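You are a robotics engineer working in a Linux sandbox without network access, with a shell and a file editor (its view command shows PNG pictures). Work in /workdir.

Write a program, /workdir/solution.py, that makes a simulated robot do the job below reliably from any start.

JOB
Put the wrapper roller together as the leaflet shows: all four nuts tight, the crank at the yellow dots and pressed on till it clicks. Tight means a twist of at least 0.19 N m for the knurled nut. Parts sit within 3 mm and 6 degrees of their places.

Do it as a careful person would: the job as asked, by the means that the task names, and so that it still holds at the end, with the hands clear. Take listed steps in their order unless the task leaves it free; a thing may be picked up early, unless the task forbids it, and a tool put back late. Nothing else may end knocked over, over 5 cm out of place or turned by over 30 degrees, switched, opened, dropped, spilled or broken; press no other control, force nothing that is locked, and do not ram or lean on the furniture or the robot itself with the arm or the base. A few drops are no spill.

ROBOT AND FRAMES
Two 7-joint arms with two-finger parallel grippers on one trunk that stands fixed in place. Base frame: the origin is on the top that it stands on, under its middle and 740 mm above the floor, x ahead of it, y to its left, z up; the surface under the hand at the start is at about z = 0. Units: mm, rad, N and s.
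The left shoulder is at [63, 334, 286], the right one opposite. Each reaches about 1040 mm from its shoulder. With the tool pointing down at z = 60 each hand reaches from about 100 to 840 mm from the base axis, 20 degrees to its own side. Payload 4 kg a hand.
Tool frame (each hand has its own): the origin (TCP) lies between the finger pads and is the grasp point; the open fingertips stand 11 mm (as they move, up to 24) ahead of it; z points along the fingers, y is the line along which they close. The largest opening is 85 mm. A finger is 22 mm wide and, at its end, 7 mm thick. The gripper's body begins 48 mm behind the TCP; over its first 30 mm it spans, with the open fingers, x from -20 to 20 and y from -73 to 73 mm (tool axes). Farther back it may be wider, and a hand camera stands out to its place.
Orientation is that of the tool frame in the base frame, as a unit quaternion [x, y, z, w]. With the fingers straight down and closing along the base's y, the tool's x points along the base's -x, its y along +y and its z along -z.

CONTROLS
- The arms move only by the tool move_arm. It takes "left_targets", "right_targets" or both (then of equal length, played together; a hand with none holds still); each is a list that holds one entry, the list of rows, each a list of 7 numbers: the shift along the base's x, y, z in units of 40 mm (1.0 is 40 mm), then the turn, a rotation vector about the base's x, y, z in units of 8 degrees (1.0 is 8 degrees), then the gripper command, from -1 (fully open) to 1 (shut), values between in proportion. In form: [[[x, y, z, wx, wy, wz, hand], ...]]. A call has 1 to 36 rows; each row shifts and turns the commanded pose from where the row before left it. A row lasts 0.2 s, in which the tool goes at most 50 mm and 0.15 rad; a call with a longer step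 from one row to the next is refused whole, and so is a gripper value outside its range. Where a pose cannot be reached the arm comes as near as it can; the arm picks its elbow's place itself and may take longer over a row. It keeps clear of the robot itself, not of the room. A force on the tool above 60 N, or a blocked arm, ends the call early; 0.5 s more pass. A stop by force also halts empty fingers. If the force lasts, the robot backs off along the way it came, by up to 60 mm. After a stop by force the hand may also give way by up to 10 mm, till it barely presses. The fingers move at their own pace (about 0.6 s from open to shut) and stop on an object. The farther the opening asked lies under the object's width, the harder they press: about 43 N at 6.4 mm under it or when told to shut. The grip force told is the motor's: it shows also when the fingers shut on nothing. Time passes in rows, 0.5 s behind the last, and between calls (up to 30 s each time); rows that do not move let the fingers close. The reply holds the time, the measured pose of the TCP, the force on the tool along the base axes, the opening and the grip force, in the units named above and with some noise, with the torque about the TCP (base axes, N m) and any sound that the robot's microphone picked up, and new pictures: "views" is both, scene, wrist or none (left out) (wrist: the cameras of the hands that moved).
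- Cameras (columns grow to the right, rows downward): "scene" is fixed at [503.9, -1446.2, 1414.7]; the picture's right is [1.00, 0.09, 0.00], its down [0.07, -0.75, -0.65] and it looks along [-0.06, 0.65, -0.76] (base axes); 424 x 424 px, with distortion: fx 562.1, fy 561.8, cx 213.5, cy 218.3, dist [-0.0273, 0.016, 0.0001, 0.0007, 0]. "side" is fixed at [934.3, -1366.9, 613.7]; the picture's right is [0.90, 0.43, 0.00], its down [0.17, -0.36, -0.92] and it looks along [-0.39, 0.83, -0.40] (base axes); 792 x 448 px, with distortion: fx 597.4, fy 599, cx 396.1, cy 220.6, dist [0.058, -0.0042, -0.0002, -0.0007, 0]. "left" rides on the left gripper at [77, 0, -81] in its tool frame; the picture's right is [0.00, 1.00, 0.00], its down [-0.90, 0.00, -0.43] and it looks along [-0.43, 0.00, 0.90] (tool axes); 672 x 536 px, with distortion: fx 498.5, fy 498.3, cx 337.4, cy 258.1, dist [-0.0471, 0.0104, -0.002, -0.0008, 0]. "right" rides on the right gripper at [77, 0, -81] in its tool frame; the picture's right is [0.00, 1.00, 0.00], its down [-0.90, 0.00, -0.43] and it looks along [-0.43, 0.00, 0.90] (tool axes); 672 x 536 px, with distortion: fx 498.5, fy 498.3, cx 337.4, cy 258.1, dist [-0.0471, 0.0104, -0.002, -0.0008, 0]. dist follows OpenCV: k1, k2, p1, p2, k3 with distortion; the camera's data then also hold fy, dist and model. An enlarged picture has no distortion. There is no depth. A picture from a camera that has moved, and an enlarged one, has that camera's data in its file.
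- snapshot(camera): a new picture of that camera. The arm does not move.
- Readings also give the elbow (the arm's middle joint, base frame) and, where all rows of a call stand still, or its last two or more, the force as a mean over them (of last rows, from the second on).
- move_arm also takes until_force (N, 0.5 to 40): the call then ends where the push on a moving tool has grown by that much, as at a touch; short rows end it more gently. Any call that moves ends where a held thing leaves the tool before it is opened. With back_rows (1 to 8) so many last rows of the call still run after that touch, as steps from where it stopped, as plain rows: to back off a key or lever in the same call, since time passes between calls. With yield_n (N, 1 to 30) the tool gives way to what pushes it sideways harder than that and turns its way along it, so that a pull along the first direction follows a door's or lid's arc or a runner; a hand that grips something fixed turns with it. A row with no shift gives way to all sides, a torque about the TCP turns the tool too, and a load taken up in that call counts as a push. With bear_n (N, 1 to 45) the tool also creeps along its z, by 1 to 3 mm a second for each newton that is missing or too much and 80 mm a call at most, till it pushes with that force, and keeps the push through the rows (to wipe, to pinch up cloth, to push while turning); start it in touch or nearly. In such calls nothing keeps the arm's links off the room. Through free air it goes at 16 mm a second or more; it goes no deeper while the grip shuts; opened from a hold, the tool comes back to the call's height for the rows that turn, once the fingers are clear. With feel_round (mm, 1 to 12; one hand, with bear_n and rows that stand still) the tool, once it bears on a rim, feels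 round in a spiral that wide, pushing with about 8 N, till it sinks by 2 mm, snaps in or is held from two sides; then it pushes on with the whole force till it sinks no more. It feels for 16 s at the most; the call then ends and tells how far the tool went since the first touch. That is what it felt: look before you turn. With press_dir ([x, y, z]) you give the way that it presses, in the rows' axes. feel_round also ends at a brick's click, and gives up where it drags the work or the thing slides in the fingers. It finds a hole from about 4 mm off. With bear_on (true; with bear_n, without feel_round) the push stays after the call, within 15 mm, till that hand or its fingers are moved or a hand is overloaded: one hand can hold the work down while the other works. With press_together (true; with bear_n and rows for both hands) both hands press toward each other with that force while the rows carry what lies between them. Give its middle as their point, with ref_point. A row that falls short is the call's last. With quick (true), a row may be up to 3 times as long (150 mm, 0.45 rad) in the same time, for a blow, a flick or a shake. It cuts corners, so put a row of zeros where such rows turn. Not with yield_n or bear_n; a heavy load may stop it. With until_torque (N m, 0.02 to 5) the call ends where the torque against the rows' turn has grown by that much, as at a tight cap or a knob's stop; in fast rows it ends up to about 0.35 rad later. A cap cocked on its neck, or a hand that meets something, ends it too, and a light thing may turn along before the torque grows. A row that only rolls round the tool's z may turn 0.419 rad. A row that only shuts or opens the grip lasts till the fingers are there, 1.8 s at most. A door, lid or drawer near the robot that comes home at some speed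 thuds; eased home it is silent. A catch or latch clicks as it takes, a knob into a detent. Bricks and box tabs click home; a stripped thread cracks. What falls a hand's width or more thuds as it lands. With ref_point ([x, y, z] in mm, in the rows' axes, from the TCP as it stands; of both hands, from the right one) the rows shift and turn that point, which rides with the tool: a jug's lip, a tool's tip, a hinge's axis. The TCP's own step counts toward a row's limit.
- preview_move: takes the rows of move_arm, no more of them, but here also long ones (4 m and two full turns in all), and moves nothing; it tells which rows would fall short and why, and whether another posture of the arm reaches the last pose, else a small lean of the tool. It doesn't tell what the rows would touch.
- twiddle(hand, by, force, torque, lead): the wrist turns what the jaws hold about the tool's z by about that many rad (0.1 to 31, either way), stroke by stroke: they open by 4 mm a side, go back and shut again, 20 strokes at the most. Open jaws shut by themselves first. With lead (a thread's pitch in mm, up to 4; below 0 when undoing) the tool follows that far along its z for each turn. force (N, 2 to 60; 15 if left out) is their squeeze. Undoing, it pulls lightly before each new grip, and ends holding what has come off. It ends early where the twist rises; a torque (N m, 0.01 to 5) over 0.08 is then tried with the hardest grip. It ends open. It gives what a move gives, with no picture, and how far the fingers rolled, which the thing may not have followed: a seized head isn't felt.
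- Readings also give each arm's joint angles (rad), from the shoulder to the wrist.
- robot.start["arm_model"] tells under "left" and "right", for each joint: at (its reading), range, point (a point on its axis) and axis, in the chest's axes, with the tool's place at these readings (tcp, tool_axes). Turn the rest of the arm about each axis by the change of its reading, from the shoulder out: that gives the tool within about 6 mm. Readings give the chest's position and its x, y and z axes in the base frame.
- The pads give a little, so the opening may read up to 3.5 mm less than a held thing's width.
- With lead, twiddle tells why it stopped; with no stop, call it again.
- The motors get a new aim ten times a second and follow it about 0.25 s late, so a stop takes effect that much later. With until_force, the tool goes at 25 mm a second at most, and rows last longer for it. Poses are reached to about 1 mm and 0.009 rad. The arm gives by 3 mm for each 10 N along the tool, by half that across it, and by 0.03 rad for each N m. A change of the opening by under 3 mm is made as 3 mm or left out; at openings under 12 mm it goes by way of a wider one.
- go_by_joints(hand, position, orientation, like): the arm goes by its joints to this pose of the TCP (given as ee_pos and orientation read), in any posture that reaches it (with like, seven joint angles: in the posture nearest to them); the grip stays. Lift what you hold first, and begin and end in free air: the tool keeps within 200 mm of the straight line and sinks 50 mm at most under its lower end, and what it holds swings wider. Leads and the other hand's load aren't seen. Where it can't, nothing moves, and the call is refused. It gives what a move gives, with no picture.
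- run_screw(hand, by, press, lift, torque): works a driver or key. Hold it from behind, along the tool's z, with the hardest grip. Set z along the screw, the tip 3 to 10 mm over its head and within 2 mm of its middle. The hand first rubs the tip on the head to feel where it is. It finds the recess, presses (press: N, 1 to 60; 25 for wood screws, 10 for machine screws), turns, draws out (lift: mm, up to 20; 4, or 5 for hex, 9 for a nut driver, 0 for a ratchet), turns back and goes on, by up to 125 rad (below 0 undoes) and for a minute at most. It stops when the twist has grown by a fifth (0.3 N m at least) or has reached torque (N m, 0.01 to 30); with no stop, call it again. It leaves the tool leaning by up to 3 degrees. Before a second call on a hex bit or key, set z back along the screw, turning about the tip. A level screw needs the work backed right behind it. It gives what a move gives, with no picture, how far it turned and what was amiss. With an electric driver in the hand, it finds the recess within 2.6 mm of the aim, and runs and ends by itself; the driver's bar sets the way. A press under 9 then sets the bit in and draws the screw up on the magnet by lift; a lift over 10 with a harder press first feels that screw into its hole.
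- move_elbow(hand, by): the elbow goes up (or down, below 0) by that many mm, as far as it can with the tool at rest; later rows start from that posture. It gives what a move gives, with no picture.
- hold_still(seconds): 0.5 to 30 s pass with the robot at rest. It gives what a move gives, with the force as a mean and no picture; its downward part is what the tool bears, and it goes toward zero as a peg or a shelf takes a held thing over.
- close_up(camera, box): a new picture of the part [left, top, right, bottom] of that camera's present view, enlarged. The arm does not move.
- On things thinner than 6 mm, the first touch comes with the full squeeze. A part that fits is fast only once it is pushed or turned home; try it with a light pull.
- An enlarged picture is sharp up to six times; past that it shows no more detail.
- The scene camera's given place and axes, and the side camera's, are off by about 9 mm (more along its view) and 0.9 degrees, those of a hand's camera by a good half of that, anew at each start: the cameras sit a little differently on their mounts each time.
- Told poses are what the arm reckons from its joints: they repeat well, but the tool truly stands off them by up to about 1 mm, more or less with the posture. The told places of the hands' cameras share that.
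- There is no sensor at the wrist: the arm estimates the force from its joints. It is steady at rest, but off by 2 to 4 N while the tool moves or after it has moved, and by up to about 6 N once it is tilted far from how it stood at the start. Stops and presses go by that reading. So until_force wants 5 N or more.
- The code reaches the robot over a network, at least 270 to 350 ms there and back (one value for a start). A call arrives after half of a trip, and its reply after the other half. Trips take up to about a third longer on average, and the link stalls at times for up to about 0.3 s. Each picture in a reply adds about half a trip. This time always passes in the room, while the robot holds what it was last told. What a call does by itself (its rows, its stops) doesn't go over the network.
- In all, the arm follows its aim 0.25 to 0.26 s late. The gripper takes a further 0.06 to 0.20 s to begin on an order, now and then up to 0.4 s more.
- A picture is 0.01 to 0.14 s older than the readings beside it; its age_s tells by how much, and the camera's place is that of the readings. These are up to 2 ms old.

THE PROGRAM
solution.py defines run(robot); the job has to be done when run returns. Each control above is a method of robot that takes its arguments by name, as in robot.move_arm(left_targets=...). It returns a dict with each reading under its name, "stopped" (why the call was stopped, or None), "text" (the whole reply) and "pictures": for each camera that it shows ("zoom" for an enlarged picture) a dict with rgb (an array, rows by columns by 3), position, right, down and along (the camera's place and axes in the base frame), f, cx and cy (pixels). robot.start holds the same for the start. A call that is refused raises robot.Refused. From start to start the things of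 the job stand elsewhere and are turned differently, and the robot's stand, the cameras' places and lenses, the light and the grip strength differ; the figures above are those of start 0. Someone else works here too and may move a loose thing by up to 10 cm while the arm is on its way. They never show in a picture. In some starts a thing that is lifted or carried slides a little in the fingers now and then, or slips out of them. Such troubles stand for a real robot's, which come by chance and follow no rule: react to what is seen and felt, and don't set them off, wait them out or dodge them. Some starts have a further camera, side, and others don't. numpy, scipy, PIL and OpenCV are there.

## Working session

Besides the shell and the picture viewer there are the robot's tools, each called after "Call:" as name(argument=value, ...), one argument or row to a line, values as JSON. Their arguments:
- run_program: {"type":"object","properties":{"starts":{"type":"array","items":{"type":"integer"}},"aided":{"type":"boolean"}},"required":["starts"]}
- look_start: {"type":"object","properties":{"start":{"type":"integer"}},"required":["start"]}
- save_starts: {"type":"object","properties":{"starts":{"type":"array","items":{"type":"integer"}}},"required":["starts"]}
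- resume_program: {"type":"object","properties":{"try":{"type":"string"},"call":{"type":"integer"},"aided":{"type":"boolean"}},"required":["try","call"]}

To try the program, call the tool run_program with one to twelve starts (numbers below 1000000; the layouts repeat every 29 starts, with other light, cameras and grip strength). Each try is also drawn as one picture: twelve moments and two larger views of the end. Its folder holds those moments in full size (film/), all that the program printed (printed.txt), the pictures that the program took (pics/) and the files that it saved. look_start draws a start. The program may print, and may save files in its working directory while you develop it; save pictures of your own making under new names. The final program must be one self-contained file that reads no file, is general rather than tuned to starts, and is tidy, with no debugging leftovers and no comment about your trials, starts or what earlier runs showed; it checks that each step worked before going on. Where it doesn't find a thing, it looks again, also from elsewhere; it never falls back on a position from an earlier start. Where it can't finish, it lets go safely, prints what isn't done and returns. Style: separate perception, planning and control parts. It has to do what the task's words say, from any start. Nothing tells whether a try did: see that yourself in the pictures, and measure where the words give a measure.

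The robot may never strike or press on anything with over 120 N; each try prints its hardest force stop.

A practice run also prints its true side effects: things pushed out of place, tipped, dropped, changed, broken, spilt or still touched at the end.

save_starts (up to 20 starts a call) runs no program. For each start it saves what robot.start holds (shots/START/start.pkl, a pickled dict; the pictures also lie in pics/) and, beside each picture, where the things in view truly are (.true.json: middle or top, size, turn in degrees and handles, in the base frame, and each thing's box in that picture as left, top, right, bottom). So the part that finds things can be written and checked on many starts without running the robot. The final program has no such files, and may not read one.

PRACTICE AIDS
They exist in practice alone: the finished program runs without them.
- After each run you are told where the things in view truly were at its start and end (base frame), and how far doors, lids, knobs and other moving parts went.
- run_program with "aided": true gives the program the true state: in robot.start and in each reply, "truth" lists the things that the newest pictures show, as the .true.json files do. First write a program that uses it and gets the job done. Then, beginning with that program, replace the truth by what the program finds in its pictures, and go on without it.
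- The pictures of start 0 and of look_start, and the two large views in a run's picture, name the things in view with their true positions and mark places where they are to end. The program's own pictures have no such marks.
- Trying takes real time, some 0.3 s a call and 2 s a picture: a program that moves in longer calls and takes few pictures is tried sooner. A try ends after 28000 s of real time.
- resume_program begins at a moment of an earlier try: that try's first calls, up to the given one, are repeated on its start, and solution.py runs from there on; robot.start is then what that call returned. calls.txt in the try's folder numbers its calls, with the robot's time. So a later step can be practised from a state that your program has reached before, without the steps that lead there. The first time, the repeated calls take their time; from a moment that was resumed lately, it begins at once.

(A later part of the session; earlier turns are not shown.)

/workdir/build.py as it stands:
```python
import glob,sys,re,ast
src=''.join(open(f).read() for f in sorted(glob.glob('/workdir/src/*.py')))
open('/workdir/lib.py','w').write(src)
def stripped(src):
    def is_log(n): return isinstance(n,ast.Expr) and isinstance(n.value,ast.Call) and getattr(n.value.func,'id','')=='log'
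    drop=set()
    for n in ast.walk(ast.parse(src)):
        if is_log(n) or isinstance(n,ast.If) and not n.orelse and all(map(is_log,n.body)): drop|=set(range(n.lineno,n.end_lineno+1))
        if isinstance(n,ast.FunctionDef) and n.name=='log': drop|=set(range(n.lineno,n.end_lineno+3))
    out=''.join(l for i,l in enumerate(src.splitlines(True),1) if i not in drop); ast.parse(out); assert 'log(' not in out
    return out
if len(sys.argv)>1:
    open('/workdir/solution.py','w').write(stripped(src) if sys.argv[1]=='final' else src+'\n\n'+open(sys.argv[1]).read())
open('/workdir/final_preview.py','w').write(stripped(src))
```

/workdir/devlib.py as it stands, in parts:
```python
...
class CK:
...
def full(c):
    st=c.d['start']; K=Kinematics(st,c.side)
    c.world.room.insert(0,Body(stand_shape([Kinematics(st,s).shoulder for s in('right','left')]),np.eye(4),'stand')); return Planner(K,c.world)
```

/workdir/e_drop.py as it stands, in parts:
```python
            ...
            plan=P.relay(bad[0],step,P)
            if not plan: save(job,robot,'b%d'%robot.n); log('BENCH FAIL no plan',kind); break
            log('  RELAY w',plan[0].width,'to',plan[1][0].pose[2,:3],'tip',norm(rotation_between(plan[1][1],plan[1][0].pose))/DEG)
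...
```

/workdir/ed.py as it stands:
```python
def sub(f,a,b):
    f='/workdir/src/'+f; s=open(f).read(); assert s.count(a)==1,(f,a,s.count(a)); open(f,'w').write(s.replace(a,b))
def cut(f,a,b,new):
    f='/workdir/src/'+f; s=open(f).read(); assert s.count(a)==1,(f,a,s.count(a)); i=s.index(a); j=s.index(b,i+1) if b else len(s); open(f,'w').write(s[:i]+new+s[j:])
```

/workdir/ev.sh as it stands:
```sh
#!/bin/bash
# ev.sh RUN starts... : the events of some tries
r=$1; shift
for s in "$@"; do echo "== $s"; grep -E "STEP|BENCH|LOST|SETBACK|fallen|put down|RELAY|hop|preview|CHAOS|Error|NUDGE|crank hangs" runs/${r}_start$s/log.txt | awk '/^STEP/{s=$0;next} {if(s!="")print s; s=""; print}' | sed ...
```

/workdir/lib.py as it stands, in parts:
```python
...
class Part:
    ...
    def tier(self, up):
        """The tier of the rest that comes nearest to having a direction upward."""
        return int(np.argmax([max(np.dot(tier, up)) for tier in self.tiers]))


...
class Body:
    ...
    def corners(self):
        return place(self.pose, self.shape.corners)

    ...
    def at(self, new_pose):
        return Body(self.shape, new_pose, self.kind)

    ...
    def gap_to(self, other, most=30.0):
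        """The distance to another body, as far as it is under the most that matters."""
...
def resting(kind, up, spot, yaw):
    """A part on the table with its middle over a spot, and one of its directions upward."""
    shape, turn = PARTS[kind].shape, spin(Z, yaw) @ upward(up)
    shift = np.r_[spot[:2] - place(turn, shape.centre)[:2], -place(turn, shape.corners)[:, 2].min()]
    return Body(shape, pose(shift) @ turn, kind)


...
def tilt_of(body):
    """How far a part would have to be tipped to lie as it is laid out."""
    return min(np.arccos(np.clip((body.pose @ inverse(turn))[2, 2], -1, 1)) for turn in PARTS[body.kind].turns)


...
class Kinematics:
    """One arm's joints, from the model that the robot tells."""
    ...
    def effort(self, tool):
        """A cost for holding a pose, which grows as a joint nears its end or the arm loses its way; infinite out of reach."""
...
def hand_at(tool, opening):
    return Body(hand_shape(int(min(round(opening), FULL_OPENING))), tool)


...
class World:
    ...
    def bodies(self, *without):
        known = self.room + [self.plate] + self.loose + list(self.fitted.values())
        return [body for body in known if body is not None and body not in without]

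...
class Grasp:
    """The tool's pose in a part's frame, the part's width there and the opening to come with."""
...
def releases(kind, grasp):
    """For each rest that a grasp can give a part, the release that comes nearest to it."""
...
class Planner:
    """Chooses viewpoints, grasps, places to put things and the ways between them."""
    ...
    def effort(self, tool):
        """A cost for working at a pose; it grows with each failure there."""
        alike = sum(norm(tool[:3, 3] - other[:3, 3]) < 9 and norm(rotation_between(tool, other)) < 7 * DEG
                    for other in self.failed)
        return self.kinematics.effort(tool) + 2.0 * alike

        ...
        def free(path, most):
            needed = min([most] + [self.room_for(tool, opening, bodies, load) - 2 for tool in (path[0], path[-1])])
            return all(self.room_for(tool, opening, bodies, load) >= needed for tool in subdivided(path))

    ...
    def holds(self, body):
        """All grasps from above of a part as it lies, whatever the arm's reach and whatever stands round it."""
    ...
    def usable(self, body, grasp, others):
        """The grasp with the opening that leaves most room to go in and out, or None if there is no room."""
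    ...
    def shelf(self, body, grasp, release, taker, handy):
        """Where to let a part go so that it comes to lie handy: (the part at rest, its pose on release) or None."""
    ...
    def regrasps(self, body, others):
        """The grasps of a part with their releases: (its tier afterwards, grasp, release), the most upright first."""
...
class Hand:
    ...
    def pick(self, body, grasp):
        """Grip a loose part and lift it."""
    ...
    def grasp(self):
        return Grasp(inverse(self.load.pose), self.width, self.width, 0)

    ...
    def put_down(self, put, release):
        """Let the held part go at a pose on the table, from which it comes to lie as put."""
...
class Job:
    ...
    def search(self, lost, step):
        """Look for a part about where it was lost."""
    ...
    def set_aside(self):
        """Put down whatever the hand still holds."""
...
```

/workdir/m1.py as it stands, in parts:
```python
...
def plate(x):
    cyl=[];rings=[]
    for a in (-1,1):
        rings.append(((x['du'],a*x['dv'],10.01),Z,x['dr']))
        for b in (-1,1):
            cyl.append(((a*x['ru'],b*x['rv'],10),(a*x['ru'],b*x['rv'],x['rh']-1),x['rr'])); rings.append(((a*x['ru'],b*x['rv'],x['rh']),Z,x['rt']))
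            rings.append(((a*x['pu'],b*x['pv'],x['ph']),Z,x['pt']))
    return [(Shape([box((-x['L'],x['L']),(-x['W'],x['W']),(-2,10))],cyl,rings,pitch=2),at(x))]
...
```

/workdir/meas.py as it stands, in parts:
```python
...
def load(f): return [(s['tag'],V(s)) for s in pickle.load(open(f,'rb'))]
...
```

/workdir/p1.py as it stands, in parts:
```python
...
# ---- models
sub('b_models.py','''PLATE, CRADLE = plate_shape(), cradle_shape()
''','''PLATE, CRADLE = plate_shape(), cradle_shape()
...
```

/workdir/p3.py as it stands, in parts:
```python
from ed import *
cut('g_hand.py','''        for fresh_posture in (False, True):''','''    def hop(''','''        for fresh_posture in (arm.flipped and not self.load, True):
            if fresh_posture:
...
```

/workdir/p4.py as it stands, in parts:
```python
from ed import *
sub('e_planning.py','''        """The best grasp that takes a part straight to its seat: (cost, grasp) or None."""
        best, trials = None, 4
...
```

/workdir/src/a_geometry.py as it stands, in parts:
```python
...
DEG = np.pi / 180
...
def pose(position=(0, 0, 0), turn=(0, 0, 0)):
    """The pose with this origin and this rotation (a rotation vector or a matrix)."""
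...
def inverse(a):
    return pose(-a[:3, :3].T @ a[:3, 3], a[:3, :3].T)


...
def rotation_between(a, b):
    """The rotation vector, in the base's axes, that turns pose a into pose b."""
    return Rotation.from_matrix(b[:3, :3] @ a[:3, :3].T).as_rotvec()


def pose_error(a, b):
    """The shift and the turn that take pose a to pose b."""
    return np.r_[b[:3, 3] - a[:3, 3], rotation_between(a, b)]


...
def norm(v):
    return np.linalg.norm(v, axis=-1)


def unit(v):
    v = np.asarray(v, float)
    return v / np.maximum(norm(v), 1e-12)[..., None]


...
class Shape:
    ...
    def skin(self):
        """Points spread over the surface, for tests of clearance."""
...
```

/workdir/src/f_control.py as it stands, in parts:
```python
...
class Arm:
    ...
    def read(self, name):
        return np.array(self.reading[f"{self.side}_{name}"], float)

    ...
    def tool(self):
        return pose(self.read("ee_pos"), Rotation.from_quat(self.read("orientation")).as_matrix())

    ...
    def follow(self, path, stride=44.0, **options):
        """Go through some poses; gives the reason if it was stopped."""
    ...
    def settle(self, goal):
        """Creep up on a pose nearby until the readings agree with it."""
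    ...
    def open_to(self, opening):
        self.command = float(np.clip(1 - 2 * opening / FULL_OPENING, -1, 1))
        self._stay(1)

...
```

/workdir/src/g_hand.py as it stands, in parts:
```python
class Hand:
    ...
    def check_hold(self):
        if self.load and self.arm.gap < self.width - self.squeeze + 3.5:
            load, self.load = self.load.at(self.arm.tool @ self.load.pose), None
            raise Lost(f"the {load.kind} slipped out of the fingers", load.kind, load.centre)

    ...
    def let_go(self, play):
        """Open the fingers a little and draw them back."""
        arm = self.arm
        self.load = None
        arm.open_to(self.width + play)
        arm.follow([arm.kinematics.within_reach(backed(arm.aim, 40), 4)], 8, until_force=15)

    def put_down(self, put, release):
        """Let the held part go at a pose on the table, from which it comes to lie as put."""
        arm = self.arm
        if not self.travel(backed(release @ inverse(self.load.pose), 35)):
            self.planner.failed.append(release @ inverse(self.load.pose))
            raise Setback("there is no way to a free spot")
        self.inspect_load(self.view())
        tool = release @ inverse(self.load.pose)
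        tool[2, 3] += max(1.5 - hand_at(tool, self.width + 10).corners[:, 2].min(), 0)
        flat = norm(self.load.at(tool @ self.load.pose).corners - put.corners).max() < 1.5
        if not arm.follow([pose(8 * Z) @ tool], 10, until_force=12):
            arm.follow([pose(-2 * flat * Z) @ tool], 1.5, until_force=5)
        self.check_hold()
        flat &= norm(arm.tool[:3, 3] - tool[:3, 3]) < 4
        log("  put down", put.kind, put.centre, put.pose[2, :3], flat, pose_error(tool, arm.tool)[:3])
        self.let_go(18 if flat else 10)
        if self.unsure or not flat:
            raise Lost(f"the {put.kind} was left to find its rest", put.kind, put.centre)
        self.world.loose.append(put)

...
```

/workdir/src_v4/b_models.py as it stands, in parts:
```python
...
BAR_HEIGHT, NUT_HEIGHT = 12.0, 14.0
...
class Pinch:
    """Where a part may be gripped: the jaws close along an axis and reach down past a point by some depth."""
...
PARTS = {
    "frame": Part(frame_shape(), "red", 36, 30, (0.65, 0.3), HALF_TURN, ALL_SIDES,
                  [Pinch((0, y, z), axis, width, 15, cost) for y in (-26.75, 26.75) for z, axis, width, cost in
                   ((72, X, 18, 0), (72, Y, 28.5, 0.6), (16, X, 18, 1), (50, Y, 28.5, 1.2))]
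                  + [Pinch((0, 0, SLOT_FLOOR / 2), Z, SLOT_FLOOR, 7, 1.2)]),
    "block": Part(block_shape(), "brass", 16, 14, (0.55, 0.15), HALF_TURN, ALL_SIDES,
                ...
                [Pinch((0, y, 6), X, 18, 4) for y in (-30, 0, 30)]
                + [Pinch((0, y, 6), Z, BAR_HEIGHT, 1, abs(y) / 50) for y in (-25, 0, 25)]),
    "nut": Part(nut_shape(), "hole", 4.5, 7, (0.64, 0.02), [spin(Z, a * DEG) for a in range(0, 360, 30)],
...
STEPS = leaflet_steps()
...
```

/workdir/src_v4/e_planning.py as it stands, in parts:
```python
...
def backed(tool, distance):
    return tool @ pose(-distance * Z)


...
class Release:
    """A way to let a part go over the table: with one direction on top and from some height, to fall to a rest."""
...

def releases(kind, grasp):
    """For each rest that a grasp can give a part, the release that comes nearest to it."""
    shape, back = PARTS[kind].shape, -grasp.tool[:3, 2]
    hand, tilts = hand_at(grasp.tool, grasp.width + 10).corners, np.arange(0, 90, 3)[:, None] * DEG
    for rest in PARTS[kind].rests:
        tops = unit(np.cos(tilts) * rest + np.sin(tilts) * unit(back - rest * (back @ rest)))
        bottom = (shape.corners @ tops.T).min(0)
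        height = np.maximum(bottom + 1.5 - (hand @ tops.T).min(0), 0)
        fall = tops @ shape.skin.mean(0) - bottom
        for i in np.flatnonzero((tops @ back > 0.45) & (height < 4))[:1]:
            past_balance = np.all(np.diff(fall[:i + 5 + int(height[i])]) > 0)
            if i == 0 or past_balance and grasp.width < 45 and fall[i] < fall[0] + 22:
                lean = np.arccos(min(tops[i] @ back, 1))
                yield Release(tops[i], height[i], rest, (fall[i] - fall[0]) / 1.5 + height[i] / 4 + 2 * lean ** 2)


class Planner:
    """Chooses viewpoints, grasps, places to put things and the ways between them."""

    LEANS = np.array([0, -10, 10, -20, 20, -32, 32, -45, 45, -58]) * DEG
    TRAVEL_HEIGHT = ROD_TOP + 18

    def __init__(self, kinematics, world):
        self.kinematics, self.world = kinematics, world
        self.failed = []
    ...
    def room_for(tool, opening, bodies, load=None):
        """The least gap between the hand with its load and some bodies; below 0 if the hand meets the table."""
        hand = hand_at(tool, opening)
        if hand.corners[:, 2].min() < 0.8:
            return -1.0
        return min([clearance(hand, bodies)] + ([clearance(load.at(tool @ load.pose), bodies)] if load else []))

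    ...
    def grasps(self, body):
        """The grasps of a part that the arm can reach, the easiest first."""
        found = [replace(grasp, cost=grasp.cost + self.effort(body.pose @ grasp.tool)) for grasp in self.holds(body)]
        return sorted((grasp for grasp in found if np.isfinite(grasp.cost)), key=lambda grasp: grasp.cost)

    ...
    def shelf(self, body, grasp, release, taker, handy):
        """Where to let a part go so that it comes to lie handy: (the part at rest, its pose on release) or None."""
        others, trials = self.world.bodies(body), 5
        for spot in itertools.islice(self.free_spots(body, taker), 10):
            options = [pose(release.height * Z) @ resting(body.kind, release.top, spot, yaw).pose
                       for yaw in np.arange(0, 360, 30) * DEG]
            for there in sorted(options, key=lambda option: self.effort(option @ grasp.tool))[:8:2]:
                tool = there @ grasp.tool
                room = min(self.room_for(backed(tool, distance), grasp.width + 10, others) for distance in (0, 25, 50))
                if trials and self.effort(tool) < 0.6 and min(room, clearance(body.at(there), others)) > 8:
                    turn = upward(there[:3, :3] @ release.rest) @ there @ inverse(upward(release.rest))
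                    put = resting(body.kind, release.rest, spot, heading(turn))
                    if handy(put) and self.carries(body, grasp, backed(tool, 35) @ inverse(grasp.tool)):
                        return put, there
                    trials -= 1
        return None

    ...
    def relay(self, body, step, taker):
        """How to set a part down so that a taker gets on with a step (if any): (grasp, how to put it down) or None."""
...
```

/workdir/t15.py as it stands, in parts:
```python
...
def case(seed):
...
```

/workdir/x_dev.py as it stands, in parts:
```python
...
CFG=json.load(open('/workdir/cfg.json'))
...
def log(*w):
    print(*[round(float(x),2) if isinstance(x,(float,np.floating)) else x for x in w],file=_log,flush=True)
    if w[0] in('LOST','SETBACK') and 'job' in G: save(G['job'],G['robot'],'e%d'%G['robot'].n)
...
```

```bash
cd /workdir && grep -E "load|put down|stopped|pick" runs/035_start19/log.txt | cut -c1-170 | head -24;  awk '$1>=612 && $1<=618' runs/035_start19/trace.txt | cut -c1-200; ls runs/035_start19/film; python3 -c "
import pickle
print(list(pickle.load(open('runs/035_start19/ck_e549.pkl','rb'))['start']['pictures']))"
```

```text
  pick bar [ 370.37 -512.5     9.  ] off [-0.6   0.04 -0.  ] -0.02 support 0.9 lean 10
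  load [-0.69 -0.23  0.76  0.02 -0.69  0.04] 0.91 12.0
  put down bar [ 395.32 -544.88    6.  ] [ 0.  0. -1.] False [ 0.01 -1.2   0.65]
  pick bar [ 396.61 -535.81    9.  ] off [-0.16 -0.14 -0.  ] 0.12 support 0.94 lean 10
  load [-0.31 -0.21  0.65  0.04 -0.94 -0.11] 0.92 12.0
  put down bar [ 345.86 -495.35    6.  ] [ 0.  0. -1.] False [ 1.43 -0.17  1.45]
  pick bar [ 353.25 -489.59    9.  ] off [-0.43  0.09 -0.  ] 0.0 support 0.85 lean 10
  load [-0.42 -0.23  1.83 -0.01 -0.89 -0.01] 0.92 12.0
  put down bar [ 395.32 -544.88    6.  ] [ 0.  0. -1.] False [1.55 0.42 2.71]
  pick bar [ 396.96 -535.51    9.  ] off [-0.4   0.19 -0.  ] 0.17 support 0.96 lean 10
  load [-0.62 -0.2   0.48  0.19 -1.04  0.13] 0.93 12.0
  put down bar [ 345.86 -495.35    6.  ] [ 0.  0. -1.] False [2.2  0.8  2.98]
  pick bar [ 354.81 -487.79    9.  ] off [-0.51  0.07 -0.  ] 0.02 support 0.92 lean 10
  load [-0.36 -0.19  1.02  0.11 -0.31  0.16] 0.86 12.0
  put down bar [ 395.32 -544.88    6.  ] [ 0.  0. -1.] False [2.32 2.04 3.18]
  pick bar [ 401.51 -528.78    6.  ] off [-0.23  0.07 -0.  ] -0.1 support 0.98 lean 0
  load [-0.31 -0.21  0.84 -0.02  2.45  0.03] 0.63 17.9
  load [-0.09 -0.04  0.17 -0.   -0.12 -0.08] 0.71 17.9
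   stopped stopped in row 6 (right hand): the force on the tool changed by as much as was asked; the commanded pose now lies on the row's line, as far along as the tool g
612 move_arm 1163.7 [382.6, -590.8, 55.5] [-1.122, 1.056, 0.005, 1.463, -0.623, 1.426, -2.004] 12.0 34.3 [0.1, 1.0, -0.3] None
613 hold_still 1165.1 [382.6, -590.8, 55.7] [-1.122, 1.054, 0.005, 1.463, -0.623, 1.424, -2.004] 12.0 34.7 [0.0, 0.9, -0.2] None
615 move_arm 1168.0 [391.6, -564.7, 44.6] [-1.086, 1.054, -0.002, 1.525, -0.642, 1.361, -1.993] 12.0 34.6 [0.0, 0.1, -1.6] None
616 move_arm 1170.1 [391.7, -565.5, 36.6] [-1.086, 1.072, -0.002, 1.52, -0.646, 1.354, -1.986] 12.0 34.7 [-0.2, 0.4, -1.2] None
617 move_arm 1171.8 [391.8, -565.6, 36.5] [-1.086, 1.072, -0.002, 1.518, -0.646, 1.354, -1.986] 22.1 0.1 [-0.1, 0.3, -0.7] None
618 move_arm 1174.3 [381.4, -596.2, 59.9] [-1.115, 1.056, 0.021, 1.435, -0.618, 1.457, -2.014] 22.1 0.1 [1.4, 1.4, -3.1] None
00_955s.png
01_1005s.png
02_1005s.png
03_1067s.png
04_1128s.png
05_1187s.png
06_1187s.png
07_1254s.png
08_1320s.png
09_1392s.png
10_1392s.png
11_1427s.png
['scene', 'right', 'left', 'side']
```

```bash
cd /workdir && export OMP_NUM_THREADS=1 OPENBLAS_NUM_THREADS=1 && cat > t16.py <<'EOF'
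from t15 import *
import collections
for seed in map(int,sys.argv[1:]):
    s,step,P,W,b,xy,up=case(seed); o=W.bodies(b); H=list(P.holds(b)); free=[];blk=collections.Counter()
    for g in H:
        t=b.pose@g.tool; h=hand_at(t,g.width+9); gaps=[(h.gap_to(x),x.kind) for x in o]+[(h.corners[:,2].min()+1.2,'table')]
        m=min(gaps)
        if m[0]>=2: free.append((g,P.effort(t),bool(P.usable(b,g,o)),len(list(releases(b.kind,g)))))
        else: blk[m[1]]+=1
    ax=inverse(W.plate.pose)[:3,:3]@b.pose[:3,1]
    print(seed,step.name,xy,up.round(1),'yaw',round(np.degrees(np.arctan2(ax[1],ax[0]))%180),'holds',len(H),'free',len(free),'reach',sum(np.isfinite(f[1]) for f in free),'usable',sum(np.isfinite(f[1]) and f[2] for f in free),'rel',sum(np.isfinite(f[1]) and f[2] and f[3]>0 for f in free),dict(blk.most_common(3)),flush=True)
EOF
timeout 500 python3 t16.py 1 5 6 17 46 58 67 128 130 137 171 182 187 12 13 55 64 68 139 145 188
```

```text
1 dotted bar (13, -30) [-0. -0. -1.] yaw 13 holds 60 free 0 reach 0 usable 0 rel 0 {'bar': 16, 'plate': 16, 'drive roller': 14}
5 dotted front nut (5, -27) [0. 0. 1.] yaw 154 holds 140 free 5 reach 0 usable 0 rel 0 {'drive roller': 54, 'bar': 48, 'stand': 12}
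6 plain bar (-42, 5) [1. 0. 0.] yaw 131 holds 60 free 0 reach 0 usable 0 rel 0 {'block': 34, 'drive roller': 20, 'plate': 6}
17 dotted back nut (18, 3) [0. 0. 1.] yaw 33 holds 140 free 0 reach 0 usable 0 rel 0 {'bar': 56, 'drive roller': 36, 'nut': 28}
46 dotted bar (-35, -13) [1. 0. 0.] yaw 46 holds 60 free 0 reach 0 usable 0 rel 0 {'bar': 24, 'drive roller': 14, 'stand': 10}
58 dotted bar (11, -33) [-1. -0. -0.] yaw 118 holds 60 free 1 reach 1 usable 0 rel 0 {'drive roller': 23, 'frame': 12, 'bar': 12}
67 dotted back nut (4, -23) [0.9 0.5 0. ] yaw 21 holds 80 free 1 reach 1 usable 0 rel 0 {'nut': 24, 'drive roller': 17, 'bar': 14}
128 dotted front nut (-21, 15) [-0. -0. -1.] yaw 164 holds 140 free 2 reach 2 usable 0 rel 0 {'bar': 59, 'drive roller': 37, 'nut': 27}
130 dotted front nut (-62, 17) [1. 0. 0.] yaw 47 holds 80 free 0 reach 0 usable 0 rel 0 {'bar': 51, 'block': 16, 'pressure roller': 7}
137 dotted bar (22, -6) [0. 0. 1.] yaw 159 holds 60 free 0 reach 0 usable 0 rel 0 {'block': 14, 'plate': 14, 'drive roller': 13}
171 dotted back nut (14, -32) [-0. -0. -1.] yaw 72 holds 140 free 3 reach 0 usable 0 rel 0 {'bar': 55, 'drive roller': 32, 'nut': 30}
182 dotted back nut (-8, -23) [0. 0. 1.] yaw 60 holds 140 free 5 reach 5 usable 0 rel 0 {'bar': 46, 'drive roller': 42, 'nut': 26}
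187 plain front nut (2, -21) [-0.5  0.9  0. ] yaw 23 holds 52 free 1 reach 1 usable 0 rel 0 {'plate': 16, 'bar': 15, 'drive roller': 11}
12 plain back nut (-99, -65) [-0. -0. -1.] yaw 81 holds 140 free 4 reach 0 usable 0 rel 0 {'bar': 50, 'frame': 30, 'stand': 16}
13 back ramp (36, -129) [-0.   0.5 -0.9] yaw 104 holds 160 free 0 reach 0 usable 0 rel 0 {'nut': 77, 'bar': 40, 'ramp': 26}
55 crank (-146, -8) [0. 1. 0.] yaw 164 holds 40 free 3 reach 1 usable 0 rel 0 {'bar': 10, 'stand': 10, 'pressure roller': 6}
64 dotted bar (-139, -15) [-1. -0. -0.] yaw 85 holds 60 free 0 reach 0 usable 0 rel 0 {'bar': 37, 'stand': 17, 'frame': 5}
68 dotted bar (-61, -129) [-1. -0. -0.] yaw 107 holds 60 free 33 reach 0 usable 0 rel 0 {'bar': 19, 'plate': 7, 'pressure roller': 1}
139 plain bar (-115, -103) [-1. -0. -0.] yaw 118 holds 60 free 15 reach 0 usable 0 rel 0 {'stand': 17, 'frame': 14, 'block': 8}
145 dotted bar (119, -55) [0. 0. 1.] yaw 93 holds 60 free 0 reach 0 usable 0 rel 0 {'plate': 40, 'frame': 15, 'block': 5}
188 plain bar (-46, -66) [-1. -0. -0.] yaw 2 holds 60 free 0 reach 0 usable 0 rel 0 {'block': 22, 'pressure roller': 19, 'plate': 12}
```

```bash
cd /workdir && export OMP_NUM_THREADS=1 OPENBLAS_NUM_THREADS=1 && cat > t17.py <<'EOF'
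from t15 import *
for seed in map(int,sys.argv[1:]):
    s,step,P,W,b,xy,up=case(seed); o=W.bodies(b); t0=time.time()
    L=Planner(Kinematics(pickle.load(open(f'/workdir/shots/{s}/start.pkl','rb')),'left'),W)
    print(seed,step.name,xy,up.round(1),'left',next(L.regrasps(b,o),None) is not None,round(time.time()-t0),flush=True)
EOF
timeout 550 python3 t17.py 1 5 6 17 46 58 67 128 130 137 171 182 187 12 13 55 64 68 139 145 188; sed -n '/^class Body/,/^class View/p' src/c_perception.py
```

```text
1 dotted bar (13, -30) [-0. -0. -1.] left False 8
5 dotted front nut (5, -27) [0. 0. 1.] left False 12
6 plain bar (-42, 5) [1. 0. 0.] left False 11
17 dotted back nut (18, 3) [0. 0. 1.] left False 13
46 dotted bar (-35, -13) [1. 0. 0.] left False 14
58 dotted bar (11, -33) [-1. -0. -0.] left False 8
67 dotted back nut (4, -23) [0.9 0.5 0. ] left False 19
128 dotted front nut (-21, 15) [-0. -0. -1.] left False 7
130 dotted front nut (-62, 17) [1. 0. 0.] left False 24
137 dotted bar (22, -6) [0. 0. 1.] left False 7
171 dotted back nut (14, -32) [-0. -0. -1.] left False 13
182 dotted back nut (-8, -23) [0. 0. 1.] left False 5
187 plain front nut (2, -21) [-0.5  0.9  0. ] left False 12
12 plain back nut (-99, -65) [-0. -0. -1.] left True 3
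13 back ramp (36, -129) [-0.   0.5 -0.9] left False 29
55 crank (-146, -8) [0. 1. 0.] left True 1
64 dotted bar (-139, -15) [-1. -0. -0.] left False 16
68 dotted bar (-61, -129) [-1. -0. -0.] left True 0
139 plain bar (-115, -103) [-1. -0. -0.] left True 0
145 dotted bar (119, -55) [0. 0. 1.] left False 2
188 plain bar (-46, -66) [-1. -0. -0.] left False 10
class Body:
    """A shape at a pose in the base frame."""
    shape: Shape
    pose: np.ndarray
    kind: str = ""

    def centre(self):
        return place(self.pose, self.shape.centre)

    def corners(self):
        return place(self.pose, self.shape.corners)

    def outline(self):
        """The lines that bound the body as seen from above."""
        return ConvexHull(self.corners[:, :2]).equations

    def at(self, new_pose):
        return Body(self.shape, new_pose, self.kind)

    def hides(self, eye, points, margin=-0.15):
        back, rays = inverse(self.pose), unit(points - eye)
        hidden = norm(np.cross(rays, self.centre - eye)) < self.shape.radius + 2 * abs(margin)
        if hidden.any():
            hidden[hidden] = self.shape.hides(place(back, eye), place(back, points[hidden]), margin)
        return hidden

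    def distance(self, points):
        return self.shape.distance(place(inverse(self.pose), points))

    def gap_to(self, other, most=30.0):
        """The distance to another body, as far as it is under the most that matters."""
        small, large = sorted((self, other), key=lambda body: body.shape.radius)
        if norm(small.centre - large.centre) > small.shape.radius + large.shape.radius + most:
            return most
        relative = inverse(large.pose) @ small.pose
        if (large.shape.distance(place(relative, small.shape.middles)) - small.shape.radii).min() > most:
            return most
        return min(most, large.shape.distance(place(relative, small.shape.skin)).min())

    def overlaps(self, other):
        return self.gap_to(other, 0.0) < -2.5


def told_camera(picture):
    u, _, vt = np.linalg.svd(np.array([picture["right"], picture["down"], picture["along"]], float).T)
    return pose(picture["position"], u @ vt)


def direction_bins(normals):
    """Which of eight directions each of some edge normals has."""
    return np.round(np.arctan2(normals[:, 1], normals[:, 0]) * 8 / np.pi).astype(int) % 8


class View:
```

```bash
cd /workdir && export OMP_NUM_THREADS=1 OPENBLAS_NUM_THREADS=1 && cat > e_tmp.py <<'EOF'
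from ed import *
cut('e_planning.py','def releases(kind, grasp):','class Planner:','''def releases(kind, grasp):
    """For each rest that a grasp can give a part, the release that comes nearest to it.

    A part that lies on one finger has to stand on the table when it is let go; else it may drop a little.
    """
    shape, back, tilts = PARTS[kind].shape, -grasp.tool[:3, 2], np.arange(0, 90, 3)[:, None] * DEG
    shut, opened = (hand_at(grasp.tool, grasp.width + play).corners for play in (0, 10))
    for rest in PARTS[kind].rests:
        tops = unit(np.cos(tilts) * rest + np.sin(tilts) * unit(back - rest * (back @ rest)))
        bottom, propped = (shape.corners @ tops.T).min(0), np.abs(tops @ grasp.tool[:3, 1]) > 0.3
        height = np.maximum(bottom - np.where(propped, (shut @ tops.T).min(0), (opened @ tops.T).min(0) - 1.5), 0)
        fall = tops @ shape.skin.mean(0) - bottom
        for i in np.flatnonzero((tops @ back > 0.45) & (height < np.where(propped, 0.5, 4)))[:1]:
            past_balance = np.all(np.diff(fall[:i + 5 + int(height[i])]) > 0)
            if i == 0 or past_balance and grasp.width < 45 and fall[i] < fall[0] + 22:
                lean = np.arccos(min(tops[i] @ back, 1))
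                yield Release(tops[i], height[i], rest, (fall[i] - fall[0]) / 1.5 + height[i] / 4 + 2 * lean ** 2)


''')
sub('b_models.py','Pinch((0, y, 6), Z, BAR_HEIGHT, 1, abs(y) / 50)','Pinch((0, y, 6), Z, BAR_HEIGHT, -2.5, abs(y) / 50)')
EOF
python3 e_tmp.py && python3 build.py && cat > t18.py <<'EOF'
from devlib import *
c=CK('035_start19/ck_e549.pkl'); P=full(c); W=c.world
b=resting('bar',-X,np.array([370,-512,0.]),0.3)
print(len(list(P.holds(b))),len(P.grasps(b)))
for g in P.grasps(b)[:40:3]:
    print(g.tool[:3,3],g.tool[:3,2],[(r.top,round(r.height,1)) for r in releases('bar',g) if abs(r.rest[2])>.9][:1])
print(P.relay(b,STEPS[9],P))
EOF
python3 t18.py
```

```text
60 56
[-27.   0.   6.] [ 1.  0. -0.] [(array([-0.63, -0.  ,  0.78]), np.float64(0.1))]
[-27. -25.   6.] [ 1.  0. -0.] [(array([-0.63, -0.  ,  0.78]), np.float64(0.1))]
[-28.54   2.04   6.  ] [ 0.98 -0.17 -0.  ] [(array([-0.49,  0.09,  0.87]), np.float64(0.0))]
[-29.28  -4.15   6.  ] [ 0.94  0.34 -0.  ] [(array([-0.43, -0.16,  0.89]), np.float64(0.0))]
[-28.54  -2.04   6.  ] [ 0.98  0.17 -0.  ] [(array([-0.49, -0.09,  0.87]), np.float64(0.0))]
[-29.28   4.15   6.  ] [ 0.94 -0.34  0.  ] [(array([-0.43,  0.16,  0.89]), np.float64(0.0))]
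[-29.28 -29.15   6.  ] [ 0.94  0.34 -0.  ] [(array([-0.43, -0.16,  0.89]), np.float64(0.0))]
[-28.54  22.96   6.  ] [ 0.98  0.17 -0.  ] [(array([-0.54, -0.09,  0.84]), np.float64(0.1))]
[-29.28 -20.85   6.  ] [ 0.94 -0.34  0.  ] [(array([-0.47,  0.17,  0.87]), np.float64(0.0))]
[-29.11 -31.88   6.  ] [ 0.85  0.53 -0.  ] [(array([-0.39, -0.24,  0.89]), np.float64(0.0))]
[-29.28 -20.85   6.  ] [ 0.94 -0.34  0.  ] [(array([-0.47,  0.17,  0.87]), np.float64(0.0))]
[-29.28 -29.15   6.  ] [ 0.94  0.34 -0.  ] [(array([-0.43, -0.16,  0.89]), np.float64(0.0))]
[-27.6   14.04   6.  ] [ 0.71  0.71 -0.  ] [(array([-0.32, -0.32,  0.89]), np.float64(0.5))]
[-29.11  31.88   6.  ] [ 0.85 -0.53  0.  ] [(array([-0.39,  0.24,  0.89]), np.float64(0.0))]
(Grasp(tool=array([[  0.,   0.,   1., -27.],
       [ -1.,  -0.,   0.,   0.],
       [  0.,  -1.,  -0.,   6.],
       [  0.,   0.,   0.,   1.]]), width=12.0, opening=32.0, cost=np.float64(0.0)), (Body(shape=<lib.Shape object at 0x7f35fd510a50>, pose=array([[   0.  ,    0.  ,    1.  ,  364.59],
       [   0.  ,    1.  ,    0.  , -520.11],
       [  -1.  ,    0.  ,    0.  ,    9.  ],
       [   0.  ,    0.  ,    0.  ,    1.  ]]), kind='bar'), array([[   0.  ,    0.  ,    1.  ,  364.59],
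       [   0.  ,    1.  ,    0.  , -520.11],
       [  -1.  ,    0.  ,    0.  ,    9.  ],
       [   0.  ,    0.  ,    0.  ,    1.  ]])))
```

```bash
cd /workdir && export OMP_NUM_THREADS=1 OPENBLAS_NUM_THREADS=1 && cat > e_tmp.py <<'EOF'
from ed import *
sub('e_planning.py','''                room = min(self.room_for(backed(tool, distance), grasp.width + 10, others) for distance in (0, 25, 50))
''','''                room = min(self.room_for(pose(6 * Z) @ backed(tool, distance), grasp.width + 10, others)
                           for distance in (0, 25, 50))
''')
cut('g_hand.py','''        tool[2, 3] += max(1.5 - hand_at''','''        if self.unsure or not flat:''','''        propped = abs(tool[2, 1]) > 0.3
        if not propped:
            tool[2, 3] += max(1.5 - hand_at(tool, self.width + 10).corners[:, 2].min(), 0)
        flat = norm(self.load.at(tool @ self.load.pose).corners - put.corners).max() < 1.5
        if not arm.follow([pose(8 * Z) @ tool], 10, until_force=12):
            arm.settle(pose(8 * Z) @ tool)
            arm.follow([pose(-(8 + 2 * flat + propped) * Z) @ arm.aim], 1.5, until_force=5)
        self.check_hold()
        flat &= norm(arm.tool[:3, 3] - tool[:3, 3]) < 4
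        log("  put down", put.kind, put.centre, put.pose[2, :3], flat, propped, pose_error(tool, arm.tool)[:3], arm.read("wrist_force"))
        if propped:
            self.load = None
            arm.open_to(self.width + 4)
            arm.follow([pose(Z - 14 * unit(tool[:3, 2] * (1, 1, 0))) @ arm.aim], 3, until_force=15)
        self.let_go(18 if flat else 4 if propped else 10)
''')
EOF
python3 e_tmp.py && python3 build.py x_dev.py && python3 t18.py | tail -7; echo '{"resume":"033_start19/ck_e509.pkl","steps":10}' > cfg.json
```

```text
       [  0.,   0.,   0.,   1.]]), width=12.0, opening=32.0, cost=np.float64(0.0)), (Body(shape=<lib.Shape object at 0x7f109f688a50>, pose=array([[   0.  ,    1.  ,    0.  ,  370.59],
       [   1.  ,   -0.  ,    0.  , -520.11],
       [   0.  ,    0.  ,   -1.  ,   12.  ],
       [   0.  ,    0.  ,    0.  ,    1.  ]]), kind='bar'), array([[   0.  ,    1.  ,   -0.  ,  370.59],
       [   0.78,   -0.  ,   -0.63, -516.34],
       [  -0.63,   -0.  ,   -0.78,   15.1 ],
       [   0.  ,    0.  ,    0.  ,    1.  ]])))
```

Call:
resume_program(
  try="033_start19",
  call=509,
)

```text
start 19: the program ran to its end; ended at 1111 s after 83 calls; force stops 0; side effects: none; picture: runs/036_start19/film.png
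truly, at the start (base frame, mm): side frame middle [230.0, -209.0, 44.0], turned -42.0 degrees; bridge bar middle [102.0, -61.0, 6.0], turned 102.0 degrees; bearing block middle [228.0, -87.0, 17.0], turned 84.0 degrees; bearing block middle [305.0, -152.0, 17.0], turned -165.0 degrees; dough ramp middle [346.0, -18.0, 29.0], turned 150.0 degrees; side frame middle [329.0, -414.0, 44.0], turned -40.0 degrees; bridge bar middle [388.0, -513.0, 6.0], turned 110.0 degrees; bearing block middle [562.0, -427.0, 17.0], turned 78.0 degrees; bearing block middle [804.0, -294.0, 17.0], turned 64.0 degrees; dough ramp middle [501.0, -564.0, 29.0], turned -115.0 degrees; drive roller middle [526.0, -218.0, 29.0], turned 46.0 degrees; pressure roller middle [567.0, -161.0, 29.0], turned 46.0 degrees; knurled nut middle [135.0, -218.0, 7.0], turned 146.0 degrees; knurled nut middle [128.0, -154.0, 7.0], turned -91.0 degrees; knurled nut middle [652.0, -441.0, 7.0], turned 110.0 degrees; knurled nut middle [573.0, -489.0, 7.0], turned 51.0 degrees
truly, at the end (base frame, mm): side frame middle [453.0, -339.0, 58.0], turned -45.0 degrees; bridge bar middle [453.0, -339.0, 109.0], turned 135.0 degrees; bearing block middle [332.0, -219.0, 86.0], turned -45.0 degrees; bearing block middle [454.0, -339.0, 53.0], turned 135.0 degrees; dough ramp middle [346.0, -18.0, 29.0], turned 150.0 degrees; side frame middle [333.0, -219.0, 58.0], turned -45.0 degrees; bridge bar middle [333.0, -219.0, 109.0], turned -45.0 degrees; bearing block middle [333.0, -219.0, 53.0], turned 135.0 degrees; bearing block middle [453.0, -339.0, 86.0], turned 135.0 degrees; dough ramp middle [501.0, -564.0, 29.0], turned -115.0 degrees; drive roller middle [398.0, -284.0, 62.0], turned 45.0 degrees; pressure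 roller middle [390.0, -276.0, 95.0], turned 45.0 degrees; knurled nut middle [135.0, -218.0, 7.0], turned 146.0 degrees; knurled nut middle [128.0, -154.0, 7.0], turned -91.0 degrees; knurled nut middle [652.0, -441.0, 7.0], turned 110.0 degrees; knurled nut middle [573.0, -489.0, 7.0], turned 51.0 degrees
```

```bash
cd /workdir && N=30 ./ev.sh 036 19; cp cfg_bench.json cfg.json
```

```text
== 19
STEP dotted bar call 509
 fallen bar 0.8 [ 370.99 -512.55 10.25] [ 1. 0.01 -0. ]
 RELAY bar right [ 395.32 -544.88 6. ]
LOST the bar slipped out of the fingers
 fallen bar 0.91 [ 359.34 -533.31 7. ] [-0. 0.01 1. ]
```

```bash
cd /workdir && sed -n 6,14p runs/036_start19/log.txt | cut -c1-200; awk '$1>=533 && $1<=550' runs/036_start19/trace.txt | cut -c1-220
```

```text
  RELAY bar right [ 395.32 -544.88    6.  ]
  pick bar [ 370.65 -512.53    9.  ] off [-0.34  0.02 -0.  ] -0.01 support 0.96 lean 0
  gap 12.0 28.3 [-0.7 -1.2 -1.5]
   stopped stopped in row 18 (right hand): the held thing left the tool; the commanded pose is now the measured one
LOST the bar slipped out of the fingers
== CHECKPOINT e543 call 543 t 1016.1 real 28
  fallen bar 0.91 [ 359.34 -533.31    7.  ] [-0.    0.01  1.  ]
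  examined [ -92.67 -193.46 -102.37] 28.08
  pick bar [ 359.06 -532.74    6.  ] off [-0.28  0.57 -0.  ] 0.04 support 0.97 lean 0
533 move_arm 998.9 [371.3, -512.5, 80.1] [-0.288, 0.496, 0.328, 2.114, -0.281, 0.576, 0.658] 31.5 0.0 [0.6, 0.5, -0.2] None
534 move_arm 1001.6 [371.7, -512.3, 35.2] [-0.346, 0.604, 0.255, 2.143, -0.34, 0.433, 0.709] 31.5 0.0 [0.4, -0.1, -1.1] None
535 move_arm 1003.1 [371.8, -511.9, 37.3] [-0.342, 0.599, 0.257, 2.143, -0.339, 0.436, 0.705] 31.5 0.1 [-0.4, -0.9, -1.4] None
536 move_arm 1004.5 [371.7, -512.0, 36.3] [-0.363, 0.599, 0.239, 2.15, -0.351, 0.422, 0.724] 31.5 0.0 [-0.5, -1.1, -1.6] None
537 move_arm 1006.0 [371.8, -511.9, 36.3] [-0.342, 0.602, 0.255, 2.143, -0.34, 0.433, 0.707] 31.5 0.1 [-0.7, -1.3, -1.4] None
538 move_arm 1007.5 [371.8, -511.9, 36.2] [-0.344, 0.602, 0.255, 2.143, -0.34, 0.433, 0.707] 12.0 28.3 [-0.7, -1.2, -1.5] None
539 move_arm 1008.7 [371.2, -512.5, 41.7] [-0.339, 0.588, 0.264, 2.142, -0.332, 0.45, 0.703] 12.0 28.7 [-0.6, -1.2, -1.4] None
540 move_arm 1010.0 [370.9, -512.6, 63.6] [-0.314, 0.534, 0.297, 2.129, -0.3, 0.518, 0.675] 12.0 28.6 [-0.5, 2.0, -3.1] None
542 move_arm 1014.8 [373.3, -547.3, 74.5] [-0.548, 0.686, 0.518, 1.943, -0.805, 1.023, -0.204] 3.7 0.0 [-0.6, 1.6, -1.4] stopped in row 18 (right hand): the held thing left the tool
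543 hold_still 1016.1 [373.3, -547.2, 74.5] [-0.548, 0.686, 0.518, 1.943, -0.805, 1.023, -0.204] 3.7 0.0 [-0.4, 2.1, -1.4] None
544 move_arm 1021.1 [373.4, -547.6, 175.3] [-0.487, 0.496, 0.593, 1.845, -0.642, 1.23, -0.407] 3.7 0.1 [0.8, -0.1, -2.0] None
546 move_arm 1024.0 [372.9, -560.2, 249.5] [0.106, 0.243, 0.759, 1.854, -0.012, 1.031, -1.105] 3.7 0.0 [-1.5, -0.4, -3.1] None
547 move_arm 1025.7 [372.9, -560.2, 249.3] [0.105, 0.244, 0.759, 1.854, -0.012, 1.031, -1.105] 85.1 0.0 [-1.4, -0.3, -3.3] None
548 hold_still 1027.1 [372.9, -560.2, 249.3] [0.105, 0.244, 0.759, 1.854, -0.012, 1.031, -1.105] 85.1 0.1 [-1.5, -0.4, -3.3] None
```

```bash
cd /workdir && cat > e_tip.py <<'EOF'
w=job.world; h=job.right; P=h.planner; kind=CFG['tip_kind']; step=next(s for s in STEPS if s.kind==kind)
b=min((b for b in w.loose if b.kind==kind),key=lambda b:(P.grasps(b)+[Grasp(0,0,0,9)])[0].cost); spot=b.centre
for n in range(CFG['tips']):
    try:
        job.set_aside()
        b=min((b for b in w.loose if b.kind==kind),key=lambda b:norm(b.centre-spot)); o=w.bodies(b)
        if tilt_of(b)>0.3: plan=P.relay(b,step,P)
        else:
            opts=sorted(((g.cost+r.cost,i,g,r) for i,g in enumerate(P.grasps(b)) for r in releases(kind,g) if PARTS[kind].tier(r.rest)==1),key=lambda x:x[:2])
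            plan=next(((u,put) for _,_,g,r in opts for u in [P.usable(b,g,o)] if u for put in [P.shelf(b,u,r,P,lambda p:True)] if put),None)
        if not plan: log('BENCH FAIL no plan'); break
        log('BENCH',n,'from',b.pose[2,:3],'to',plan[1][0].pose[2,:3],'tip',norm(rotation_between(plan[1][1],plan[1][0].pose))/DEG,'w',plan[0].width); spot=plan[1][0].centre
        h.pick(b,plan[0]); h.put_down(*plan[1])
    except Lost as lost:
        log('LOST',lost)
        try: job.search(lost,step)
        except Setback as e: log('SETBACK',e)
    except Setback as e: log('SETBACK',e)
EOF
echo '{"from":{"2000":{"steps":0,"extra":"e_tip.py","tips":8,"tip_kind":"bar"}}}' > cfg.json
```

```text
(no output)
```

Call:
run_program(
  starts=[2009,2010,2011],
)

```text
start 2009: the program ran to its end; ended at 680 s after 366 calls; force stops 0; side effects: none; picture: runs/037_start2009/film.png
truly, at the start (base frame, mm): side frame middle [210.0, -183.0, 44.0], turned -44.0 degrees; bridge bar middle [244.0, -100.0, 6.0], turned -147.0 degrees; bearing block middle [148.0, -174.0, 17.0], turned 141.0 degrees; bearing block middle [107.0, -15.0, 17.0], turned -131.0 degrees; dough ramp middle [305.0, 20.0, 29.0], turned 173.0 degrees; side frame middle [328.0, -423.0, 44.0], turned -82.0 degrees; bridge bar middle [373.0, -623.0, 6.0], turned 30.0 degrees; bearing block middle [457.0, -357.0, 17.0], turned 171.0 degrees; bearing block middle [331.0, -541.0, 17.0], turned -31.0 degrees; dough ramp middle [626.0, -371.0, 29.0], turned 155.0 degrees; drive roller middle [475.0, -168.0, 29.0], turned 41.0 degrees; pressure roller middle [520.0, -114.0, 29.0], turned 41.0 degrees; knurled nut middle [88.0, -194.0, 7.0], turned 136.0 degrees; knurled nut middle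 [99.0, -146.0, 7.0], turned -51.0 degrees; knurled nut middle [439.0, -566.0, 7.0], turned 114.0 degrees; knurled nut middle [546.0, -499.0, 7.0], turned 7.0 degrees
truly, at the end (base frame, mm): side frame middle [210.0, -183.0, 44.0], turned -44.0 degrees; bridge bar middle [244.0, -100.0, 6.0], turned -147.0 degrees; bearing block middle [148.0, -174.0, 17.0], turned 141.0 degrees; bearing block middle [107.0, -15.0, 17.0], turned -131.0 degrees; dough ramp middle [305.0, 20.0, 29.0], turned 173.0 degrees; side frame middle [328.0, -423.0, 44.0], turned -82.0 degrees; bridge bar middle [435.0, -480.0, 6.0], turned -100.0 degrees; bearing block middle [457.0, -357.0, 17.0], turned 171.0 degrees; bearing block middle [331.0, -541.0, 17.0], turned -31.0 degrees; dough ramp middle [626.0, -371.0, 29.0], turned 155.0 degrees; drive roller middle [475.0, -168.0, 29.0], turned 41.0 degrees; pressure roller middle [520.0, -114.0, 29.0], turned 41.0 degrees; knurled nut middle [88.0, -194.0, 7.0], turned 136.0 degrees; knurled nut middle [99.0, -146.0, 7.0], turned -51.0 degrees; knurled nut middle [439.0, -566.0, 7.0], turned 114.0 degrees; knurled nut middle [546.0, -499.0, 7.0], turned 7.0 degrees

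start 2010: the program ran to its end; ended at 915 s after 435 calls; force stops 0; side effects: none; picture: runs/037_start2010/film.png
truly, at the start (base frame, mm): side frame middle [235.0, -148.0, 44.0], turned -56.0 degrees; bridge bar middle [298.0, -28.0, 6.0], turned -150.0 degrees; bearing block middle [172.0, -310.0, 17.0], turned 29.0 degrees; bearing block middle [42.0, -105.0, 17.0], turned 117.0 degrees; dough ramp middle [62.0, -208.0, 29.0], turned 43.0 degrees; side frame middle [416.0, -461.0, 44.0], turned -25.0 degrees; bridge bar middle [750.0, -279.0, 6.0], turned -119.0 degrees; bearing block middle [506.0, -600.0, 17.0], turned 112.0 degrees; bearing block middle [318.0, -520.0, 17.0], turned 118.0 degrees; dough ramp middle [552.0, -312.0, 29.0], turned 58.0 degrees; drive roller middle [414.0, -188.0, 29.0], turned 47.0 degrees; pressure roller middle [454.0, -130.0, 29.0], turned 47.0 degrees; knurled nut middle [167.0, -124.0, 7.0], turned -101.0 degrees; knurled nut middle [220.0, 3.0, 7.0], turned -173.0 degrees; knurled nut middle [288.0, -616.0, 7.0], turned -62.0 degrees; knurled nut middle [619.0, -489.0, 7.0], turned 43.0 degrees
truly, at the end (base frame, mm): side frame middle [235.0, -148.0, 44.0], turned -56.0 degrees; bridge bar middle [401.0, -616.0, 6.0], turned 61.0 degrees; bearing block middle [172.0, -310.0, 17.0], turned 29.0 degrees; bearing block middle [42.0, -105.0, 17.0], turned 117.0 degrees; dough ramp middle [62.0, -208.0, 29.0], turned 43.0 degrees; side frame middle [416.0, -461.0, 44.0], turned -25.0 degrees; bridge bar middle [750.0, -279.0, 6.0], turned -119.0 degrees; bearing block middle [506.0, -600.0, 17.0], turned 112.0 degrees; bearing block middle [318.0, -520.0, 17.0], turned 118.0 degrees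; dough ramp middle [552.0, -312.0, 29.0], turned 58.0 degrees; drive roller middle [414.0, -188.0, 29.0], turned 47.0 degrees; pressure roller middle [454.0, -130.0, 29.0], turned 47.0 degrees; knurled nut middle [167.0, -124.0, 7.0], turned -101.0 degrees; knurled nut middle [220.0, 3.0, 7.0], turned -173.0 degrees; knurled nut middle [288.0, -616.0, 7.0], turned -62.0 degrees; knurled nut middle [619.0, -489.0, 7.0], turned 43.0 degrees

start 2011: the program ran to its end; ended at 713 s after 364 calls; force stops 0; side effects: none; picture: runs/037_start2011/film.png
truly, at the start (base frame, mm): side frame middle [229.0, -301.0, 44.0], turned -40.0 degrees; bridge bar middle [54.0, -429.0, 6.0], turned -35.0 degrees; bearing block middle [320.0, -210.0, 17.0], turned 151.0 degrees; bearing block middle [220.0, -142.0, 17.0], turned -30.0 degrees; dough ramp middle [196.0, -488.0, 29.0], turned 100.0 degrees; side frame middle [390.0, -537.0, 44.0], turned -46.0 degrees; bridge bar middle [525.0, -577.0, 6.0], turned 35.0 degrees; bearing block middle [611.0, -420.0, 17.0], turned 77.0 degrees; bearing block middle [355.0, -729.0, 17.0], turned -9.0 degrees; dough ramp middle [527.0, -485.0, 29.0], turned -37.0 degrees; drive roller middle [449.0, -298.0, 29.0], turned 44.0 degrees; pressure roller middle [492.0, -242.0, 29.0], turned 44.0 degrees; knurled nut middle [170.0, -247.0, 7.0], turned 67.0 degrees; knurled nut middle [231.0, -214.0, 7.0], turned 115.0 degrees; knurled nut middle [505.0, -623.0, 7.0], turned -29.0 degrees; knurled nut middle [600.0, -612.0, 7.0], turned -148.0 degrees
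truly, at the end (base frame, mm): side frame middle [229.0, -301.0, 44.0], turned -40.0 degrees; bridge bar middle [54.0, -429.0, 6.0], turned -35.0 degrees; bearing block middle [320.0, -210.0, 17.0], turned 151.0 degrees; bearing block middle [220.0, -142.0, 17.0], turned -30.0 degrees; dough ramp middle [196.0, -488.0, 29.0], turned 100.0 degrees; side frame middle [390.0, -537.0, 44.0], turned -46.0 degrees; bridge bar middle [464.0, -745.0, 6.0], turned -155.0 degrees; bearing block middle [611.0, -420.0, 17.0], turned 77.0 degrees; bearing block middle [355.0, -729.0, 17.0], turned -9.0 degrees; dough ramp middle [527.0, -485.0, 29.0], turned -37.0 degrees; drive roller middle [449.0, -298.0, 29.0], turned 44.0 degrees; pressure roller middle [492.0, -242.0, 29.0], turned 44.0 degrees; knurled nut middle [170.0, -247.0, 7.0], turned 67.0 degrees; knurled nut middle [231.0, -214.0, 7.0], turned 115.0 degrees; knurled nut middle [505.0, -623.0, 7.0], turned -29.0 degrees; knurled nut middle [600.0, -612.0, 7.0], turned -148.0 degrees
```

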